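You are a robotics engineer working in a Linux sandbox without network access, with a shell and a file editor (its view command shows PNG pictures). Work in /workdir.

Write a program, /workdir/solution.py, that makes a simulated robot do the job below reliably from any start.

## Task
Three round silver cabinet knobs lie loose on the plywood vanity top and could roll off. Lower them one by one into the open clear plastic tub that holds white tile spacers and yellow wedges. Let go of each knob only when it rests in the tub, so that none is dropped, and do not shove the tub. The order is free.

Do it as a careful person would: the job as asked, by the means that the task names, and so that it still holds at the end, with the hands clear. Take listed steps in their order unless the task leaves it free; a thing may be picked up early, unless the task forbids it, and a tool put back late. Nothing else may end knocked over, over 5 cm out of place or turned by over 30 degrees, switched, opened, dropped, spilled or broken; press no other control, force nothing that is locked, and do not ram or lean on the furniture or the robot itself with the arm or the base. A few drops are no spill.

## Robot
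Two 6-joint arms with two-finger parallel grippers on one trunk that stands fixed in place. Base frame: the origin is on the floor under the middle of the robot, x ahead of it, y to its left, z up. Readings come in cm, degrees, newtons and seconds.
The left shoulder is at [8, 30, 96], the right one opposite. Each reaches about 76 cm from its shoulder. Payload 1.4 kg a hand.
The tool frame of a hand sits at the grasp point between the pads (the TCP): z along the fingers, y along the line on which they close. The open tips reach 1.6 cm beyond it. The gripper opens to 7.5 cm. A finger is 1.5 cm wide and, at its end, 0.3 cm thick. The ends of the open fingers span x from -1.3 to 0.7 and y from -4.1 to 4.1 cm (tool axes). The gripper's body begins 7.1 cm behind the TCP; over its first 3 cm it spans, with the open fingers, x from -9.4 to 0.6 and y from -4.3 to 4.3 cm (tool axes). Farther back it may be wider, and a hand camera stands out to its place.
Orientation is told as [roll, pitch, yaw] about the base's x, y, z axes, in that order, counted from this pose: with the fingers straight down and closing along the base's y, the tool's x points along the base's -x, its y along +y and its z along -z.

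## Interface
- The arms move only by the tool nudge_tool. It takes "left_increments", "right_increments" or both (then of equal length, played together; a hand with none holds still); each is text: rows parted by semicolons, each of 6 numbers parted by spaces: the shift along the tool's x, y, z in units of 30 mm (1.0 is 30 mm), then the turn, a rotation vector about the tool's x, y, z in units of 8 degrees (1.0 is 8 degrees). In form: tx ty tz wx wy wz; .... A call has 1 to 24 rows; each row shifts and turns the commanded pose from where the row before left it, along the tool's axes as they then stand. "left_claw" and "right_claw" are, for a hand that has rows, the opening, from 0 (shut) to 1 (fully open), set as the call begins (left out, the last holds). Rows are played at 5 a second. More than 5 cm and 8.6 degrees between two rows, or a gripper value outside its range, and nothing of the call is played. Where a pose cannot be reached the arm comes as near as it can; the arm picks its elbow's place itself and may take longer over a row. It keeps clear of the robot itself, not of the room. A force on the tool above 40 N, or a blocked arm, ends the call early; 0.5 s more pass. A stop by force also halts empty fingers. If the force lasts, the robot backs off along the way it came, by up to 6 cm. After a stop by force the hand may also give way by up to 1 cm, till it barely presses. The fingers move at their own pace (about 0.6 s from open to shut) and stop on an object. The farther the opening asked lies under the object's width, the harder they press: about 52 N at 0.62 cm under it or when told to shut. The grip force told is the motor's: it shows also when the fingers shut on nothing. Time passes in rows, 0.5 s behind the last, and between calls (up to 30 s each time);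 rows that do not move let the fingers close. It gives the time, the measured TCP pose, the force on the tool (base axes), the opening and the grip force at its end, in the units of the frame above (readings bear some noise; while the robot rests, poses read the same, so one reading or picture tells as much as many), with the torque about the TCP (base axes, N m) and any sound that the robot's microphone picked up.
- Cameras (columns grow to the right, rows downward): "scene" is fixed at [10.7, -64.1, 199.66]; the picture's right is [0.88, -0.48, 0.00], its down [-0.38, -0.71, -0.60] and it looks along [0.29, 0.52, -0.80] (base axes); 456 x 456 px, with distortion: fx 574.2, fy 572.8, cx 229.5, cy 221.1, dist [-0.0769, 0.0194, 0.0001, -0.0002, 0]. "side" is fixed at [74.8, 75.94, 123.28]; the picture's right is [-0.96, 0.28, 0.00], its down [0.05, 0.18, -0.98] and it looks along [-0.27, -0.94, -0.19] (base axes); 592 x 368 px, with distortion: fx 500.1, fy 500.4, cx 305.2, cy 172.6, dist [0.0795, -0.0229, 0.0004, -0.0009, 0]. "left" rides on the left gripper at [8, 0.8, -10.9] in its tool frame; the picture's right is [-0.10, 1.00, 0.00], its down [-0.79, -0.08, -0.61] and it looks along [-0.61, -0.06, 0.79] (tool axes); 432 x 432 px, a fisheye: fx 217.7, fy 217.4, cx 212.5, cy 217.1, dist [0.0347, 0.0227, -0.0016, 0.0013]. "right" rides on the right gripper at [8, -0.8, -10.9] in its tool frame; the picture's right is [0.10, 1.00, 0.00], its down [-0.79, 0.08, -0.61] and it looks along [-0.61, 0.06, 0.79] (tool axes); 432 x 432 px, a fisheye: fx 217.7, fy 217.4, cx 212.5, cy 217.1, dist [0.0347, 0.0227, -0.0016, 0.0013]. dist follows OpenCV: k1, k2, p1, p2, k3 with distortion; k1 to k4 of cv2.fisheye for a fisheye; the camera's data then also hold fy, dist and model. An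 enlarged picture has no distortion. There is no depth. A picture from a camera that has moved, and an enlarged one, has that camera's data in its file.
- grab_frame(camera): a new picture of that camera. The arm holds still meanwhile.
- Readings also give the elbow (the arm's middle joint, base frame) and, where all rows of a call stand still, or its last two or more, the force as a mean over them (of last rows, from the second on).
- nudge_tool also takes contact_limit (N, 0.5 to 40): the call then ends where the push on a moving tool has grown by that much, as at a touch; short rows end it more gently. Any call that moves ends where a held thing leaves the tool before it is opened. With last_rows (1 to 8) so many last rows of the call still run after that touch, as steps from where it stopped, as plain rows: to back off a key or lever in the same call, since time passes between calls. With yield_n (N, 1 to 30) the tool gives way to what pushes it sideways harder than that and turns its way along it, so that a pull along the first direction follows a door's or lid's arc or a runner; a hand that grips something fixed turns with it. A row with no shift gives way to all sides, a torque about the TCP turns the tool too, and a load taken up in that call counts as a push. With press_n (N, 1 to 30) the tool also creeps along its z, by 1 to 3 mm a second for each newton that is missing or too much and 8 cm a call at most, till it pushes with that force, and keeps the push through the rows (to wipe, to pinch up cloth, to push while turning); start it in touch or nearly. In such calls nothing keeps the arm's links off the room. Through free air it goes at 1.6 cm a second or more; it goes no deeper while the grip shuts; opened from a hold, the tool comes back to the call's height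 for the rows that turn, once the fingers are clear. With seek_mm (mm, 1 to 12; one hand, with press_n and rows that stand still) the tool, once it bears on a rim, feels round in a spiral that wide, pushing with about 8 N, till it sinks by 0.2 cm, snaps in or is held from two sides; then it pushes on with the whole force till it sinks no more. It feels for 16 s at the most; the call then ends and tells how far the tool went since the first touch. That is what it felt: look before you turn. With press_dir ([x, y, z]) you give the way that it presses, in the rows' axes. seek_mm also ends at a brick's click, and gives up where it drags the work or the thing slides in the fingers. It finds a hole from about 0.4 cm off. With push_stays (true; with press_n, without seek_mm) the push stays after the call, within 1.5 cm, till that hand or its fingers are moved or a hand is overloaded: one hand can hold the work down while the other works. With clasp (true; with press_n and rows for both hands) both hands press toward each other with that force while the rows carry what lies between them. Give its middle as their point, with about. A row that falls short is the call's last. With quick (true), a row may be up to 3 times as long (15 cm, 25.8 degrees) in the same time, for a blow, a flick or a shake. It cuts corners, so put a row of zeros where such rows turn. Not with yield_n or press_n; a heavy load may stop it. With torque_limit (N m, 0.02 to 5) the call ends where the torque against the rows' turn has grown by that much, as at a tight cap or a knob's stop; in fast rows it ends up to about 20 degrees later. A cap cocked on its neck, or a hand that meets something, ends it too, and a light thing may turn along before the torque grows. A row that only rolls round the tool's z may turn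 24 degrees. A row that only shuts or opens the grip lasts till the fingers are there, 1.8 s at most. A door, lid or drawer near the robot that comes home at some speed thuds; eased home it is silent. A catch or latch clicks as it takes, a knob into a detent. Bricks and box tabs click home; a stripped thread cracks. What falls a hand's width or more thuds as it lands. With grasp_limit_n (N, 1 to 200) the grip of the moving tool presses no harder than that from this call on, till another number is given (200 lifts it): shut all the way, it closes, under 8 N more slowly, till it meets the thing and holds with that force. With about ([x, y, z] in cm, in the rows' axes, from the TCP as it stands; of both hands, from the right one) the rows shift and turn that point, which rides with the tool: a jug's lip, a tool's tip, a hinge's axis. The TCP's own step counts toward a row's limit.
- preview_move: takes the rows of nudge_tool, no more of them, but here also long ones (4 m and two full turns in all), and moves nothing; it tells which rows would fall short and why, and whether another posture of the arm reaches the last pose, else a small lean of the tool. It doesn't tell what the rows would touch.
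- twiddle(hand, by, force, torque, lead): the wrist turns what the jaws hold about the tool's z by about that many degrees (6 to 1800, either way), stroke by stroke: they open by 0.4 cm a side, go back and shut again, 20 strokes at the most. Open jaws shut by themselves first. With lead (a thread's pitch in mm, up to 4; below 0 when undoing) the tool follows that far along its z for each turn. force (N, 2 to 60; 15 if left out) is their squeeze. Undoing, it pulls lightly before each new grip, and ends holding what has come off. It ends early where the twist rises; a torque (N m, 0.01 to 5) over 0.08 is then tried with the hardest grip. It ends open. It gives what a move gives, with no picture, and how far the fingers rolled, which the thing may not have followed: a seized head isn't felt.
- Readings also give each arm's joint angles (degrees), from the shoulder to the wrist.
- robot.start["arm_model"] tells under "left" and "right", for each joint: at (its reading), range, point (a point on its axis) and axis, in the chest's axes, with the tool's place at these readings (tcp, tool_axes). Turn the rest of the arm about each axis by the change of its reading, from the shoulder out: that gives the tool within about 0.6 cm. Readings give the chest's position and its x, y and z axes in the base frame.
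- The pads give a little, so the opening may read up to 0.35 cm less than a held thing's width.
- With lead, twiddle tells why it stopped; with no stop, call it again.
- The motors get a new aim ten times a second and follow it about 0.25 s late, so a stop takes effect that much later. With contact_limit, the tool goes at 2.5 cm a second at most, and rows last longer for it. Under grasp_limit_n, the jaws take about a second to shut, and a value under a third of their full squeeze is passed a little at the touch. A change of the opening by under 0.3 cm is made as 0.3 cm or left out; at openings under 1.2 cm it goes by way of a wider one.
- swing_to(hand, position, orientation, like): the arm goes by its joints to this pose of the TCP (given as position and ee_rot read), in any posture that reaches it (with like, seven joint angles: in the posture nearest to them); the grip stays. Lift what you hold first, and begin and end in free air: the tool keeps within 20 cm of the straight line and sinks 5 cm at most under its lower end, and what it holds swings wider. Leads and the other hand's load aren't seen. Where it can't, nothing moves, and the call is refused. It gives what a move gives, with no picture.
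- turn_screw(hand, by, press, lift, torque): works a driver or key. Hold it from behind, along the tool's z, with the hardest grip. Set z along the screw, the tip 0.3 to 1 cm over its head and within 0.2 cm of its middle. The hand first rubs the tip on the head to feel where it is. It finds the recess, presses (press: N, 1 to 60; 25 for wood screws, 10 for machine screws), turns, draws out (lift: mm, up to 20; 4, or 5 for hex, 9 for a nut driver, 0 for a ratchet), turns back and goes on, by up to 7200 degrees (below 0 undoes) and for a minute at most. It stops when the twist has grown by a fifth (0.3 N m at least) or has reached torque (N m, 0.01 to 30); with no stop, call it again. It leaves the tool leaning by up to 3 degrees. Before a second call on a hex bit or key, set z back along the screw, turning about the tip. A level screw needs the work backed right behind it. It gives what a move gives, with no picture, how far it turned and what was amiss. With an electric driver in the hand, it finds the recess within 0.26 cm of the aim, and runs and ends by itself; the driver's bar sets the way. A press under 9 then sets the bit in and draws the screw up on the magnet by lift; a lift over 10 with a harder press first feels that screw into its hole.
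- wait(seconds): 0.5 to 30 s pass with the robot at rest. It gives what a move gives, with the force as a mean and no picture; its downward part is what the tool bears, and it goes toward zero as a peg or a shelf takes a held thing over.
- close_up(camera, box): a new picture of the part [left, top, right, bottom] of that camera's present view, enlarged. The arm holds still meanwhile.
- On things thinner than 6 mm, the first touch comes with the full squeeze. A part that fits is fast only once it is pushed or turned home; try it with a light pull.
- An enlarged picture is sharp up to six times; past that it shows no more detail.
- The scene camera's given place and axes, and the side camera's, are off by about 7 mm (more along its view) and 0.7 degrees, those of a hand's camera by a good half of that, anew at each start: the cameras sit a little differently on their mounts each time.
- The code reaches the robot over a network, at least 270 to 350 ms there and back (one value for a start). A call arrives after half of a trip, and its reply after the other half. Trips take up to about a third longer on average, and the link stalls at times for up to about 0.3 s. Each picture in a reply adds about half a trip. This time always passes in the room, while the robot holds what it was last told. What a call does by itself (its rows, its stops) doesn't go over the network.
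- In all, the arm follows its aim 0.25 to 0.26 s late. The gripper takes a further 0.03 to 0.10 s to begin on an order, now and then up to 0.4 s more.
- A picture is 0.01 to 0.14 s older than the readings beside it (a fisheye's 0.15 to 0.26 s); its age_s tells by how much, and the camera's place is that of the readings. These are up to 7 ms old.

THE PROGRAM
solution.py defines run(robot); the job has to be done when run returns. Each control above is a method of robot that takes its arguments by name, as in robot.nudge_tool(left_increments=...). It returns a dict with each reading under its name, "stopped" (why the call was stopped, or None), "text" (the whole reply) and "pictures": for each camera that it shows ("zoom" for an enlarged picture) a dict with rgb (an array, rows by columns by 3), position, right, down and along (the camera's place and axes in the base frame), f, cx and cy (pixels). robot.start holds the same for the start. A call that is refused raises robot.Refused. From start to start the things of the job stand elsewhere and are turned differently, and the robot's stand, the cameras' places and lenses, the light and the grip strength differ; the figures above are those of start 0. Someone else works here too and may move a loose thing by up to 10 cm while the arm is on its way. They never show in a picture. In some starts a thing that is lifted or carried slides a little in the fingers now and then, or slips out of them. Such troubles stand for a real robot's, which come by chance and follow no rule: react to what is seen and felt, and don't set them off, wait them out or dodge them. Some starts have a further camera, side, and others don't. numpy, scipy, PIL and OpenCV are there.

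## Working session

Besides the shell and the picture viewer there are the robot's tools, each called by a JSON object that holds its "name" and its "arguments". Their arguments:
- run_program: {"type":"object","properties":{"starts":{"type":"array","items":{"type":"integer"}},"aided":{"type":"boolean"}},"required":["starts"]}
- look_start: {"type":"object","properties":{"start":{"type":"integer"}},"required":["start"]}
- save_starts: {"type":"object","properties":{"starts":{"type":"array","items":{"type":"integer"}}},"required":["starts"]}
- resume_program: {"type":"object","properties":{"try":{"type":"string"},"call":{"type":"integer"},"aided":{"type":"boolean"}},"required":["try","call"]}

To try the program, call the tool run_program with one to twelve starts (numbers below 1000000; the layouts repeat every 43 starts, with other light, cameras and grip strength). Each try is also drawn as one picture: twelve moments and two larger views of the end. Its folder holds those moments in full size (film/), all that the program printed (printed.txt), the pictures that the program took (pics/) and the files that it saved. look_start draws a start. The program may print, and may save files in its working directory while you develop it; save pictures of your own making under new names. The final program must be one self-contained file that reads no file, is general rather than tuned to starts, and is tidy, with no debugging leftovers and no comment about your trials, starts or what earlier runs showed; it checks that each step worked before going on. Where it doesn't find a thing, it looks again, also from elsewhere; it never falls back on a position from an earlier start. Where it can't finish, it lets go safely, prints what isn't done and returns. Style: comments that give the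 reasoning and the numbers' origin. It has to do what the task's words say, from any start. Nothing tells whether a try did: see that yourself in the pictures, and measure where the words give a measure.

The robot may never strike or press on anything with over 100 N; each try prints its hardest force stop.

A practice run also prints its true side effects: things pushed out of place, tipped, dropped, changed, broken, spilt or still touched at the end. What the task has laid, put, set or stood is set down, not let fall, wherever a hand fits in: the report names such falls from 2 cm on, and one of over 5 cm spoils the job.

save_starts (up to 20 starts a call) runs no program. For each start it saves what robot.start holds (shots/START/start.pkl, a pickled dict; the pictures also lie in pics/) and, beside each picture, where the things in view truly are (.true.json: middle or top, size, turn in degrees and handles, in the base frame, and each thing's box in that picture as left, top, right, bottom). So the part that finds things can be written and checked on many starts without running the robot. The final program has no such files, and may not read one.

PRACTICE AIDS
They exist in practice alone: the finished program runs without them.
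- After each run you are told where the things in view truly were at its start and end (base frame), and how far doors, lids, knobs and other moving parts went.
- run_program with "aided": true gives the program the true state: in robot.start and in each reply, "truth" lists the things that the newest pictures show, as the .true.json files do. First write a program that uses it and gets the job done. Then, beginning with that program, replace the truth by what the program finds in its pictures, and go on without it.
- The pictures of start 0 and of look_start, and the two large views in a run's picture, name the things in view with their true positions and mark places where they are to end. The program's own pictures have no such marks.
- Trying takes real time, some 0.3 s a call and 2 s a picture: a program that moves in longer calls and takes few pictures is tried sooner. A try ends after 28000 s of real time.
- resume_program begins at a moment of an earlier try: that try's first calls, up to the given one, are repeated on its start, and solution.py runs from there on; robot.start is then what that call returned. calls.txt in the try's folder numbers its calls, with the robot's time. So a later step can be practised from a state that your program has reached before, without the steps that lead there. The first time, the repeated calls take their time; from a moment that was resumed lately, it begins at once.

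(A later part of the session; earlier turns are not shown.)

```bash
cd /workdir; cat src/a_head.py src/b_vision.py
```

```text
"""Lower three loose cabinet knobs, one by one, into the tub of tile spacers and wedges.

The scene camera says roughly where the knobs, the tub and the tall screw box are. A planner picks
the arm, the grip and the spot in the tub that leave the most room. The hand's own camera then
guides the fingers, because it sits on the hand and so shares the arm's errors. A knob is let go
only after the wrist has felt it touch down on the wedges, at the height where they lie.

Units: cm and degrees, in the robot's base frame.
"""

import copy
import itertools
import math
from collections import namedtuple

import cv2
import numpy as np
from scipy.ndimage import maximum_filter
from scipy.sparse.csgraph import dijkstra
from scipy.spatial.transform import Rotation

UP = np.array([0.0, 0.0, 1.0])
SQUARE = np.eye(3)  # a frame's own axes
DOWN = np.diag([-1.0, 1.0, -1.0])  # the tool's axes at ee_rot = 0
TIP = np.array([0.7, 0.0, 1.6])  # from the TCP to between the fingers' lowest corners: a hand's pose is told there
WIDEST = 7.5  # the gripper's full opening

KNOB_COUNT = 3
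TOP = 89.6  # height of the vanity; the hand camera corrects the arm's idea of it at every knob
WORK_AREA = ((30.0, 80.0), (-45.0, 55.0))  # x and y of the part of the top that the arms can reach

# The things' measured shapes. A knob is a turned part: (radius, height) from its face to its stem.
KNOB_PROFILE = np.array([(1.35, 0), (1.58, 0.4), (1.38, 0.8), (0.595, 1.2), (0.595, 2.2), (0.79, 2.5)])
KNOB_MIDDLE = np.array([0.0, 0.0, 0.9])
KNOB_RIM = np.array([0.0, 0.0, 0.4])  # the middle of its widest ring
KNOB_WAIST = np.array([0.0, 0.0, 1.25])  # halfway between its flat ends
KNOB_WIDTH = 3.16
KNOB_SLANTS = (0, 110.6, 180)  # of its axis when it rests on its face, on its side and on its stem
KNOB_RADIUS = 1.65  # of a ball about its middle that stands in for it as an obstacle
TUB_HALF = np.array([6.5, 7.25])  # inside the rim; x runs along the wedges
TUB_HEIGHT = 7.8
TUB_WALL = 0.25
TUB_LIP = 0.8  # width of the lip, wall included
TUB_DRAFT = 0.08  # the walls lean out by so much per cm
TUB_CORNER = 1.7  # radius
SPACER_TOP = 1.9  # the wedges lie on the spacers, this high over the vanity
WEDGE_HALF = np.array([4.5, 0.95])
WEDGE_ENDS = (0.25, 1.4)  # thickness at the thin and at the thick end
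WEDGES = ((-0.45, -4.82, 0), (0.37, -2.4, 178), (0.0, 0.0, -2), (-0.37, 2.4, 180), (-0.25, 4.8, 1))  # x, y, turn
BOX_HALF = np.array([5.2, 4.3])  # the screw box's green lid
BOX_HEIGHT = 17.6


# ---------------------------------------------------------------------------------------- geometry


def unit(v):
    return v / np.linalg.norm(v, axis=-1, keepdims=True)


def dot(a, b):
    return np.sum(a * b, axis=-1)


def turned(order, *angles):
    """Rotation matrices for turns about the named moving axes; the angles may be arrays."""
    angles = np.stack(np.broadcast_arrays(*angles), axis=-1)
    rotations = Rotation.from_euler(order, angles.reshape(-1, len(order)), degrees=True)
    return rotations.as_matrix().reshape(angles.shape[:-1] + (3, 3))


def spun(rotation_vector):
    return Rotation.from_rotvec(rotation_vector).as_matrix()


def aimed(heading, tilt):
    """A hand's axes when its fingers lean from straight down by the tilt, towards the heading."""
    return turned("ZY", heading, -tilt) @ DOWN


def limited(v, length):
    return v * min(1.0, length / (np.linalg.norm(v) + 1e-9))


def bearing(v):
    return math.degrees(math.atan2(v[1], v[0]))


def combinations(*values):
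    """Every combination of the values, as one flat array for each argument."""
    return [a.ravel() for a in np.meshgrid(*values, indexing="ij")]


def rounded_rectangle(xy, half, radius):
    """Signed distance from a rectangle with round corners; negative inside."""
    d = np.abs(xy) - (half - radius)
    x, y = d[..., 0], d[..., 1]
    return np.hypot(np.maximum(x, 0), np.maximum(y, 0)) + np.minimum(np.maximum(x, y), 0) - radius


def way_out(distance, point, wanted):
    """The shortest shift that takes the point at least so far from a thing, given as its distance function."""
    here = distance(point)
    return max(wanted - here, 0) * unit(distance(point + 0.01 * SQUARE) - here)


class Pose:
    """A place and the axes there, as columns; or a whole array of them."""

    def __init__(self, at, axes):
        self.at, self.axes = np.asarray(at, float), np.asarray(axes, float)

    @staticmethod
    def standing(x, y, turn=0.0):
        return Pose([x, y, TOP], turned("Z", turn))

    @staticmethod
    def stack(poses):
        return Pose([p.at for p in poses], [p.axes for p in poses])

    def __len__(self):
        return len(self.at)

    def __getitem__(self, index):
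        return Pose(self.at[index], self.axes[index])

    def __matmul__(self, other):
        return Pose(self.at + (self.axes @ other.at[..., None])[..., 0], self.axes @ other.axes)

    def inverse(self):
        return Pose(-self.at @ self.axes, self.axes.T)

    def moved(self, shift):
        return Pose(self.at + shift, self.axes)

    def turned_about(self, pivot, rotation):
        return Pose(pivot + rotation @ (self.at - pivot), rotation @ self.axes)

    def place(self, points):
        """Own coordinates to outer ones."""
        if np.ndim(points) == 1:
            return self.at + self.axes @ points
        return self.at[..., None, :] + points @ np.swapaxes(self.axes, -1, -2)

    def local(self, points):
        """Outer coordinates to own ones."""
        return (points - self.at) @ self.axes

    def towards(self, other, share):
        turn = Rotation.from_matrix(other.axes @ np.swapaxes(self.axes, -1, -2)).as_rotvec()
        return Pose(self.at + share * (other.at - self.at), spun(share * turn) @ self.axes)

    def angle_to(self, other):
        return np.degrees(np.arccos(np.clip((np.sum(self.axes * other.axes, axis=(-2, -1)) - 1) / 2, -1, 1)))

    def line_to(self, other, step, turn_step):
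        """Evenly spaced poses from this one to the other, both included."""
        count = max(np.linalg.norm(other.at - self.at) / step, self.angle_to(other) / turn_step, 1)
        return self.towards(other, np.linspace(0, 1, math.ceil(count) + 1)[:, None])


# ---------------------------------------------------------------------------------------- pictures


class View:
    """A camera at a pose, with the picture that it took there."""

    def __init__(self, picture, pose=None):
        self.picture = picture
        self.rgb = np.asarray(picture["rgb"], np.float32)
        self.size = np.array(self.rgb.shape[1::-1])
        axes = np.transpose([picture[name] for name in ("right", "down", "along")])
        self.pose = pose or Pose(picture["position"], Rotation.from_matrix(axes).as_matrix())
        self.focal = np.array([picture["f"], picture.get("fy", picture["f"])])
        self.centre = np.array([picture["cx"], picture["cy"]])
        self.fisheye = picture.get("model") == "fisheye"
        # Only the radial terms count: the tangential ones move no pixel by a tenth of its width.
        dist = picture.get("dist")
        self.dist = [0] * 4 if dist is None else list(dist[:4]) if self.fisheye else [dist[0], dist[1], dist[4], 0]

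    def stretch(self, radius):
        return np.polyval(self.dist[::-1] + [1], np.minimum(radius, 1.5) ** 2)

    def project(self, points):
        c = self.pose.local(points)
        aside = np.hypot(c[..., 0], c[..., 1]) + 1e-9
        radius = np.arctan2(aside, c[..., 2]) if self.fisheye else aside / np.maximum(c[..., 2], 1e-3)
        return self.centre + self.focal * c[..., :2] * (radius * self.stretch(radius) / aside)[..., None]

    def rays(self, pixels):
        d = (pixels - self.centre) / self.focal
        seen = radius = np.linalg.norm(d, axis=-1) + 1e-9
        for _ in range(8):
            radius = seen / self.stretch(radius)
        angle = radius if self.fisheye else np.arctan(radius)
        ray = np.concatenate([d * (np.sin(angle) / seen)[..., None], np.cos(angle)[..., None]], axis=-1)
        return ray @ self.pose.axes.T

    def shows(self, pixels):
        inside = np.all((pixels > 2) & (pixels < self.size - 3), axis=-1)
        if self.fisheye:  # its corners are black
            inside &= np.linalg.norm(pixels - self.centre, axis=-1) < 1.12 * self.focal[0]
        return inside

    def scale(self, point):
        """Pixels per cm at that point."""
        across = 0.5 * unit(np.cross(point - self.pose.at, self.pose.axes[:, 1]))
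        return float(np.linalg.norm(self.project(point + across) - self.project(point - across)))

    def tints(self):
        """Redness, warmth and light. As logarithms of ratios the first two ignore shade and exposure."""
        r, g, b = np.moveaxis(np.log(cv2.GaussianBlur(self.rgb, (0, 0), 0.6) + 10), -1, 0)
        return r - g, g - b, g

    def yellow(self, low=0.1, high=1.0):
        # Before scaling: wood -0.15, white 0, the cloth 0.4, wedges 1.1 and about 0.5 where they shine.
        redness, warmth, _ = self.tints()
        return np.clip((warmth - 1.5 * redness - low) / (high - low), 0, 1) * np.clip((redness + 0.1) / 0.1, 0, 1)

    def green(self):
        # The lid has a redness of -0.1 to -0.35 and a warmth of 0.4; blue things have less warmth.
        redness, warmth, _ = self.tints()
        return np.clip(np.minimum(0.02 - redness, warmth - 0.05) / 0.15, 0, 1)

    def from_above(self, image, level):
        """The image laid out on a level over the work area, and which of its cells are in view."""
        pixels = self.project(np.dstack([GRID, np.full(GRID.shape[:2], level)]))
        seen = self.shows(pixels)
        return sample(image, np.where(seen[..., None], pixels, -5)), seen


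CELL = 0.25
GRID = np.stack(np.meshgrid(*[np.arange(low, high, CELL) for low, high in WORK_AREA], indexing="ij"), axis=-1)


def sample(image, pixels):
    maps = pixels.astype(np.float32).reshape(-1, pixels.shape[-2], 2)
    return cv2.remap(image, maps, None, cv2.INTER_LINEAR).reshape(pixels.shape[:-1] + image.shape[2:])


def contrast(plan, stencil, turn=0.0):
    """For each cell: the plan's mean over a stencil's inside, less its mean over the surround."""
    span = np.arange(-9, 9.01, CELL)
    xy = np.stack(np.meshgrid(span, span, indexing="ij"), axis=-1) @ turned("Z", turn)[:2, :2]
    inside, around = stencil(xy)
    kernel = inside / inside.sum() - around / around.sum()
    return cv2.filter2D(plan, -1, kernel, borderType=cv2.BORDER_CONSTANT)


def best_match(plan, stencil):
    """Where, and turned how, a stencil that is alike after half a turn fits best; and how well."""
    turns = np.arange(0, 180, 5)
    scores = np.array([contrast(plan, stencil, turn) for turn in turns])
    k, i, j = np.unravel_index(scores.argmax(), scores.shape)
    return Pose.standing(*GRID[i, j], turns[k]), scores.max()


class Edges:
    """How sharply an image changes across a given direction, softly limited to 0..1.

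    With one channel the image has to fall in that direction; with more, any change counts."""

    def __init__(self, image, blur, weak):
        image = cv2.GaussianBlur(np.atleast_3d(image), (0, 0), blur)
        self.slopes = [np.atleast_3d(cv2.Sobel(image, -1, *order, scale=blur / 8)) for order in ((1, 0), (0, 1))]
        self.weak = weak

    def across(self, pixels, normals):
        """The change across the direction, and the change along the edge."""
        gx, gy = (sample(slope, pixels) for slope in self.slopes)
        nx, ny = normals[..., :1].astype(np.float32), normals[..., 1:].astype(np.float32)
        across, along = gx * nx + gy * ny, gx * ny - gy * nx
        if across.shape[-1] == 1:
            return np.maximum(-across[..., 0], 0), np.abs(along[..., 0])
        return np.linalg.norm(across, axis=-1), np.linalg.norm(along, axis=-1)


def by_score(match):
    return match[1]


class Shape:
    """A rigid thing that is found by laying its outline on a picture's edges."""

    middle = np.zeros(3)
    weak = 1.0  # an edge of this slope counts half

    def __init__(self, view):
        self.view = view
        self.image = self.feature()

    def feature(self):
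        """The image in which the thing has edges."""
        raise NotImplementedError

    def outline(self, eye):
        """Edge points seen from that eye and their tangents, in own coordinates."""
        raise NotImplementedError

    def drawn(self, pose):
        """The outline's points in the room and in the picture, and its normals in the picture."""
        points, tangents = self.outline(pose.local(self.view.pose.at))
        pixels = self.view.project(pose.place(points))
        along = unit(self.view.project(pose.place(points + 0.02 * tangents)) - pixels)
        return pose.place(points), pixels, np.c_[-along[:, 1], along[:, 0]]

    def agreement(self, edges, pixels, normals):
        """0 to 1 for each point of an outline: whether it lies on an edge that runs its way."""
        across, along = edges.across(pixels, normals)
        return np.maximum(across - along, 0) / (across + self.weak)

    def score(self, pose):
        """The agreement in the outline's weakest directions; a straight edge or a corner lacks some."""
        _, pixels, normals = self.drawn(pose)
        edges = Edges(self.image, max(1.0, 0.05 * self.view.scale(pose.place(self.middle))), self.weak)
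        sectors = (np.degrees(np.arctan2(normals[:, 1], normals[:, 0])) // 30 % 6).astype(int)
        sums = np.bincount(sectors, self.agreement(edges, pixels, normals), 6)
        return float(np.sort(sums / np.maximum(np.bincount(sectors, minlength=6), 1))[:3].mean())

    def search(self, poses, reach, ranges=(1.0,)):
        """The poses, best first, each slid across the view by up to reach and tried at several ranges."""
        eye = self.view.pose.at
        scale = self.view.scale(poses[0].place(self.middle))
        edges = Edges(self.image, max(1.0, 0.06 * scale), self.weak)
        steps = np.arange(-reach * scale, reach * scale, max(1.0, 0.07 * scale))
        shifts = np.stack(combinations(steps, steps), axis=-1)

        def slid(pose, share):
            middle = eye + share * (pose.place(self.middle) - eye)
            trial = pose.moved(middle - pose.place(self.middle))
            _, pixels, normals = self.drawn(trial)
            scores = self.agreement(edges, pixels + shifts[:, None], normals).mean(axis=1)
            ray = self.view.rays(self.view.project(middle) + shifts[scores.argmax()])
            return trial.moved(eye + ray * np.linalg.norm(middle - eye) - middle), scores.max()

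        trials = [max((slid(pose, share) for share in ranges), key=by_score) for pose in poses]
        return [pose for pose, _ in sorted(trials, key=by_score, reverse=True)]

    def fit(self, pose, reaches, shift, tilt, turn):
        """Refine the pose on edges that lie within ever shorter reach of the outline.

        shift, tilt and turn say how far the given pose may be off. Also gives the share of the
        outline in view that ends on an edge."""
        scale = self.view.scale(pose.place(self.middle))
        # Neighbouring points share their errors, so each counts as if it were 0.15 cm off.
        prior = np.diag((0.15 * scale / np.r_[[shift] * 3, np.radians([tilt, tilt, turn])]) ** 2)
        total = np.zeros(6)
        for reach in reaches:
            span = max(1.5, reach * scale)
            edges = Edges(self.image, max(0.8, 0.025 * scale, 0.15 * span), self.weak)
            points, pixels, normals = self.drawn(pose)
            steps = np.linspace(-span, span, 25)
            slope, _ = edges.across(pixels[:, None] + steps[:, None] * normals[:, None], normals[:, None])
            peak = np.argmax(slope * np.exp(-((steps / span) ** 2)), axis=1)
            crest = (np.abs(steps - steps[peak, None]) <= max(1.0, span / 11)) * slope**4 + 1e-15
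            offsets = crest @ steps / crest.sum(axis=1)
            strength = slope[np.arange(len(peak)), peak]
            strength = strength / (strength + self.weak) * self.view.shows(pixels)

            middle = pose.place(self.middle)
            motions = list(SQUARE) + [np.cross(axis, points - middle) for axis in pose.axes.T]
            jacobian = np.transpose([dot(self.view.project(points + m / 1e3) - pixels, normals) * 1e3 for m in motions])
            step = np.zeros(6)
            for tolerance in (0.5, 0.5, 0.25, 0.25, 0.25):
                weights = strength / (1 + ((offsets - jacobian @ step) / max(0.5, tolerance * span)) ** 2)
                weighted = jacobian.T * weights
                step = np.linalg.solve(weighted @ jacobian + prior, weighted @ offsets - prior @ total)
            total += step
            pose = pose.turned_about(middle, spun(pose.axes @ step[3:])).moved(step[:3])
        on_edge = np.abs(offsets - jacobian @ step) < max(0.8, 0.5 * span)
        return pose, float(np.mean(strength * on_edge) / max(self.view.shows(pixels).mean(), 0.6))


class KnobShape(Shape):
    middle = KNOB_MIDDLE
    weak = 2.0

    def feature(self):
        # The metal mirrors its surroundings, so neither the colour nor the sign of an edge is known.
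        return cv2.cvtColor(self.view.rgb / 255, cv2.COLOR_RGB2Lab) * np.float32([1, 1.5, 1.5])

    def outline(self, eye):
        sight = unit(eye - self.middle)
        profile = np.vstack([(0, 0), KNOB_PROFILE, (0, KNOB_PROFILE[-1, 1])])
        facets = np.diff(profile, axis=0)
        facing = math.atan2(sight[1], sight[0])
        points, tangents = [], []
        for k, (radius, height) in enumerate(KNOB_PROFILE):
            angle = facing + 0.05 + np.linspace(-np.pi, np.pi, int(20 * radius) + 8, endpoint=False)
            out = np.c_[np.cos(angle), np.sin(angle), 0 * angle]
            below, above = (dz * out @ sight - dr * sight[2] > 0 for dr, dz in facets[k : k + 2])
            # Rings 2 and 4 are soft bends, which show only as part of the silhouette.
            shown = below ^ above if k in (2, 4) else below | above
            points.append(radius * out[shown] + height * UP)
            tangents.append(np.cross(UP, out[shown]))
        for start, (dr, dz) in zip(KNOB_PROFILE[1:-1], facets[2:-1]):
            cosine = dr * sight[2] / (dz * math.hypot(*sight[:2]) + 1e-9)
            if abs(cosine) < 0.95:
                count = int(math.hypot(dr, dz) / 0.18)
                radius, height = (start + np.outer((np.arange(count) + 0.5) / count, (dr, dz))).T
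                for angle in facing + np.array([1, -1]) * math.acos(cosine):
                    out = np.array([math.cos(angle), math.sin(angle), 0])
                    points.append(np.outer(radius, out) + np.outer(height, UP))
                    tangents.append(np.tile(unit(dr * out + dz * UP), (count, 1)))
        points, tangents = np.vstack(points), np.vstack(tangents)
        ray = points[:, None] + np.arange(0.1, 3.5, 0.1)[:, None] * sight
        solid = np.interp(ray[..., 2], KNOB_PROFILE[:, 1], KNOB_PROFILE[:, 0], left=0, right=0)
        clear = np.all(np.hypot(ray[..., 0], ray[..., 1]) > solid - 0.02, axis=1)
        return points[clear], tangents[clear]


class FingerShape(Shape):
    """The last 2 cm of the wide open fingers, in the hand's frame."""

    middle = np.array([-0.7, 0.0, -1.0])
    weak = 0.15

    def feature(self):
        return -np.log(self.view.rgb.max(axis=2) + 12)

    def outline(self, eye):
        lines = [  # from, to and the number of points, counted from the tip's inner corner
            ((-1.12, 0, 0), (-2.5, 0, -1.55), 10),
            ((0.16, 0.57, -2), (0, 0.3, 0), 10),
            ((0, 0.23, 0), (0, 0.12, 0), 6),
        ]
        points, tangents = [], []
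        for side in (1, -1):
            for start, end, count in lines:
                start, end = ((np.array(p) + [0, WIDEST / 2, 0]) * [1, side, 1] for p in (start, end))
                points.append(start + np.outer((np.arange(count) + 0.5) / count, end - start))
                tangents.append(np.tile(side * unit(end - start), (count, 1)))
        return np.vstack(points), np.vstack(tangents)


def wedge_poses():
    return [Pose([x, y, SPACER_TOP], turned("Z", turn)) for x, y, turn in WEDGES]


def wedge_thickness(x):
    return np.interp(x, [-WEDGE_HALF[0], WEDGE_HALF[0]], WEDGE_ENDS)


def fill_height(points):
    """The height of the tub's contents under the points, all in the tub's frame."""
    height = np.full(points.shape[:-1], SPACER_TOP)
    for wedge in wedge_poses():
        local = wedge.local(points)
        height += np.all(np.abs(local[..., :2]) < WEDGE_HALF, axis=-1) * wedge_thickness(local[..., 0])
    return height


class TubShape(Shape):
    """The clear tub hardly shows, so it is found by the silhouette of the yellow wedges in it."""

    middle = np.array([0.0, 0.0, SPACER_TOP + 0.7])
    weak = 0.06

    def __init__(self, view, knobs):
        super().__init__(view)
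        self.knobs = knobs  # in the tub's frame; they hide some of the outline

    def feature(self):
        # With the scale ending below the wedges' palest parts, gloss and the tub's wall shift no edge.
        return self.view.yellow(-0.1, 0.4)

    @staticmethod
    def stencil(xy):
        block = rounded_rectangle(xy, np.array([4.5, 5.75]), 0)
        stripes = np.abs((xy[..., 1] + 1.2) % 2.4 - 1.2) < WEDGE_HALF[1]
        return (block < 0) & stripes, ((block > 0.4) & (block < 2.2)) | ((block < 0) & ~stripes)

    @staticmethod
    def covered(eye, points):
        """Whether the rays from the eye through the points meet a wedge."""
        slope = (WEDGE_ENDS[1] - WEDGE_ENDS[0]) / (2 * WEDGE_HALF[0])
        faces = np.array([(1, 0, 0), (-1, 0, 0), (0, 1, 0), (0, -1, 0), (0, 0, -1), (-slope, 0, 1)])
        levels = np.r_[np.repeat(WEDGE_HALF, 2), 0, np.mean(WEDGE_ENDS)]
        hit = np.zeros(len(points), bool)
        for wedge in wedge_poses():
            closing = (points - eye) @ wedge.axes @ faces.T + 1e-12
            crossing = (levels - faces @ wedge.local(eye)) / closing
            hit |= np.where(closing < 0, crossing, 0).max(axis=1) < np.where(closing > 0, crossing, np.inf).min(axis=1)
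        return hit

    def outline(self, eye):
        top = np.array([(-1, -1), (1, -1), (1, 1), (-1, 1)]) * WEDGE_HALF
        corners = np.r_[np.c_[top, np.zeros(4)], np.c_[top, wedge_thickness(top[:, 0])]]
        pairs = [pair for k in range(4) for pair in ((k, (k + 1) % 4), (4 + k, 4 + (k + 1) % 4), (k, 4 + k))]
        points, tangents = [], []
        for wedge in wedge_poses():
            for start, end in wedge.place(corners)[np.array(pairs)]:
                # The short ends alone fix the place along the wedges, so they get more points per cm.
                count = min(14, int(np.linalg.norm(end - start) / 0.3))
                points.append(start + np.outer((np.arange(count) + 0.5) / max(count, 1), end - start))
                tangents.append(np.tile(unit(end - start), (count, 1)))
        points, tangents = np.vstack(points), np.vstack(tangents)
        aside = unit(np.cross(points - eye, tangents))
        left, right = (self.covered(eye, points + s * 0.03 * aside) for s in (1, -1))
        # Gaps under 0.2 cm wide blur away.
        outward = np.where(right, 1, -1)[:, None]
        keep = (left ^ right) & ~self.covered(eye, points + 0.2 * outward * aside)
        for knob in self.knobs:
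            keep &= np.linalg.norm(np.cross(knob.place(KNOB_MIDDLE) - eye, unit(points - eye)), axis=1) > KNOB_RADIUS
        return points[keep], (outward * tangents)[keep]


def stands(thing):
    return thing.axes[2, 2] > 0.5


def resting(seen):
    """The nearest pose in which a thing rests on the vanity: upright, or a knob that has toppled."""
    if stands(seen):
        return Pose.standing(*seen.at[:2], bearing(seen.axes[:, 0]))
    slant = min(KNOB_SLANTS[1:], key=lambda slant: abs(math.cos(math.radians(slant)) - seen.axes[2, 2]))
    return toppled(seen, bearing(seen.axes[:, 2]), slant)


def toppled(knob, heading, slant):
    """The knob turned about its middle, and set on the vanity."""
    axes = turned("ZY", heading, slant)
    knob = Pose(knob.place(KNOB_MIDDLE) - axes @ KNOB_MIDDLE, axes)
    return knob.moved(UP * (TOP - lowest_point(knob)))


def lowest_point(knobs):
    """The height of the lowest point of knobs in any attitude."""
    upright = knobs.axes[..., 2, 2, None]
    rings = KNOB_PROFILE[:, 1] * upright - KNOB_PROFILE[:, 0] * np.sqrt(np.maximum(1 - upright**2, 0))
    return knobs.at[..., 2] + rings.min(axis=-1)


def on_vanity(view, seen, middle):
    """A far thing's range is better told by the vanity's height than by its size in the picture."""
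    ray = seen.place(middle) - view.pose.at
    return resting(seen.moved(ray * (resting(seen).place(middle) - seen.place(middle))[2] / ray[2]))


def match_knob(view, guesses, reach, ranges=(1.0,)):
    """The knob within reach of one of the guesses in a close-up, and the quality of the match."""
    shape = KnobShape(view)

    def refined(start):
        knob, _ = shape.fit(start, (0.3, 0.2, 0.12, 0.08, 0.08), shift=1, tilt=6, turn=0.01)
        return knob, shape.score(knob)

    # The search is coarse in range, so a guess that is already good may end better without it.
    best = max(map(refined, shape.search(guesses, reach, ranges)[:4] + guesses[:1]), key=by_score)
    return max(best, refined(best[0]), key=by_score)


def attitudes(knob):
    """A knob at the same place on the vanity, in all the ways that it can rest."""
    on_face, on_side, on_stem = KNOB_SLANTS
    ways = [(0, on_face), (0, on_stem)] + [(heading, on_side) for heading in range(0, 360, 10)]
    return [toppled(knob, *way) for way in ways]


def match_tub(view, guesses, knobs, tilt):
    """The tub, with these knobs in it, near one of the guesses; and the quality of the match."""
    shape = TubShape(view, knobs)
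    fits = [shape.fit(pose, (1.2, 0.8, 0.5, 0.3, 0.2, 0.15), shift=2, tilt=tilt, turn=10) for pose in guesses]
    fits.append(shape.fit(guesses[0], (0.4, 0.3, 0.2, 0.15), shift=2, tilt=tilt, turn=10))
    return max(fits, key=by_score)


def guess_tub(view, known):
    """The tub roughly, by its block of wedges, in each quarter turn that is near the one known."""
    plan, _ = view.from_above(view.yellow(), TOP + TubShape.middle[2])
    tub, score = best_match(plan, TubShape.stencil)
    if score < 0.2:  # the wedges score 0.3 to 0.75, the yellow cloth up to 0.13
        return []
    turns = [tub @ Pose(np.zeros(3), turned("Z", turn)) for turn in (0, 90, 180, 270)]
    return [tub for tub in turns if known is None or tub.angle_to(known) <= 91]


def tub_stayed(view, tub):
    """Whether wedges show within the tub's rim and none outside it, however they are shifted or hidden."""
    plan, _ = view.from_above(view.yellow(), TOP + TubShape.middle[2])
    beyond = rounded_rectangle((GRID - tub.at[:2]) @ tub.axes[:2, :2], TUB_HALF, TUB_CORNER)
    area = (plan > 0.6) * CELL**2
    note("stayed", area[beyond < 0].sum(), area[(beyond > 0) & (beyond < 10)].sum())
    # They cover 85 square cm, and a move by 2.5 cm puts about 4 of them beyond the rim.
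    return area[beyond < 0].sum() > 3 and area[(beyond > 0) & (beyond < 10)].sum() < 1.5


def find_box(view):
    """The screw box, by the green frame of its lid."""

    def stencil(xy):
        d = rounded_rectangle(xy, BOX_HALF, 0)
        return (d < 0) & (d > -0.9), ((d > 1) & (d < 2.5)) | ((d < -1.8) & (d > -3))

    plan, _ = view.from_above(view.green(), TOP + BOX_HEIGHT)
    return best_match(plan, stencil)


def knob_candidates(view):
    """Places where a knob-sized blob differs from the wood around it, likeliest first."""

    def stencil(xy):
        r = np.linalg.norm(xy, axis=-1)
        return r < 1.4, (r > 2.3) & (r < 3.3)

    plan, seen = view.from_above(np.dstack(view.tints()), TOP + KNOB_MIDDLE[2])
    redness, warmth, light = np.moveaxis(plan, -1, 0)
    wood = np.float32((redness > 0.2) & (warmth > 0.15) & (warmth < 0.7) & (light > 4.3))
    nearby = cv2.GaussianBlur(wood, (0, 0), 3 / CELL)
    ground = cv2.GaussianBlur(plan * wood[..., None], (0, 0), 3 / CELL) / (nearby[..., None] + 1e-6)
    # The metal is about 0.2 less tinted than the wood, or darker.
    odd = np.clip(np.linalg.norm(np.maximum(ground - plan, 0) / np.float32([0.2, 0.2, 0.8]), axis=-1), 0, 1)
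    # Its highlights tell a knob from the corner of a big, evenly dark or white thing.
    window = (int(2 / CELL),) * 2
    sparkle = np.sqrt(np.maximum(cv2.blur(light**2, window) - cv2.blur(light, window) ** 2, 0))
    score = contrast(odd, stencil) * np.clip(sparkle / 0.35, 0.3, 1) * (nearby > 0.2) * seen
    peaks = (score == maximum_filter(score, int(3 / CELL))) & (score > 0.2)
    return [Pose.standing(x, y) for x, y in GRID[peaks][np.argsort(-score[peaks])]]
```

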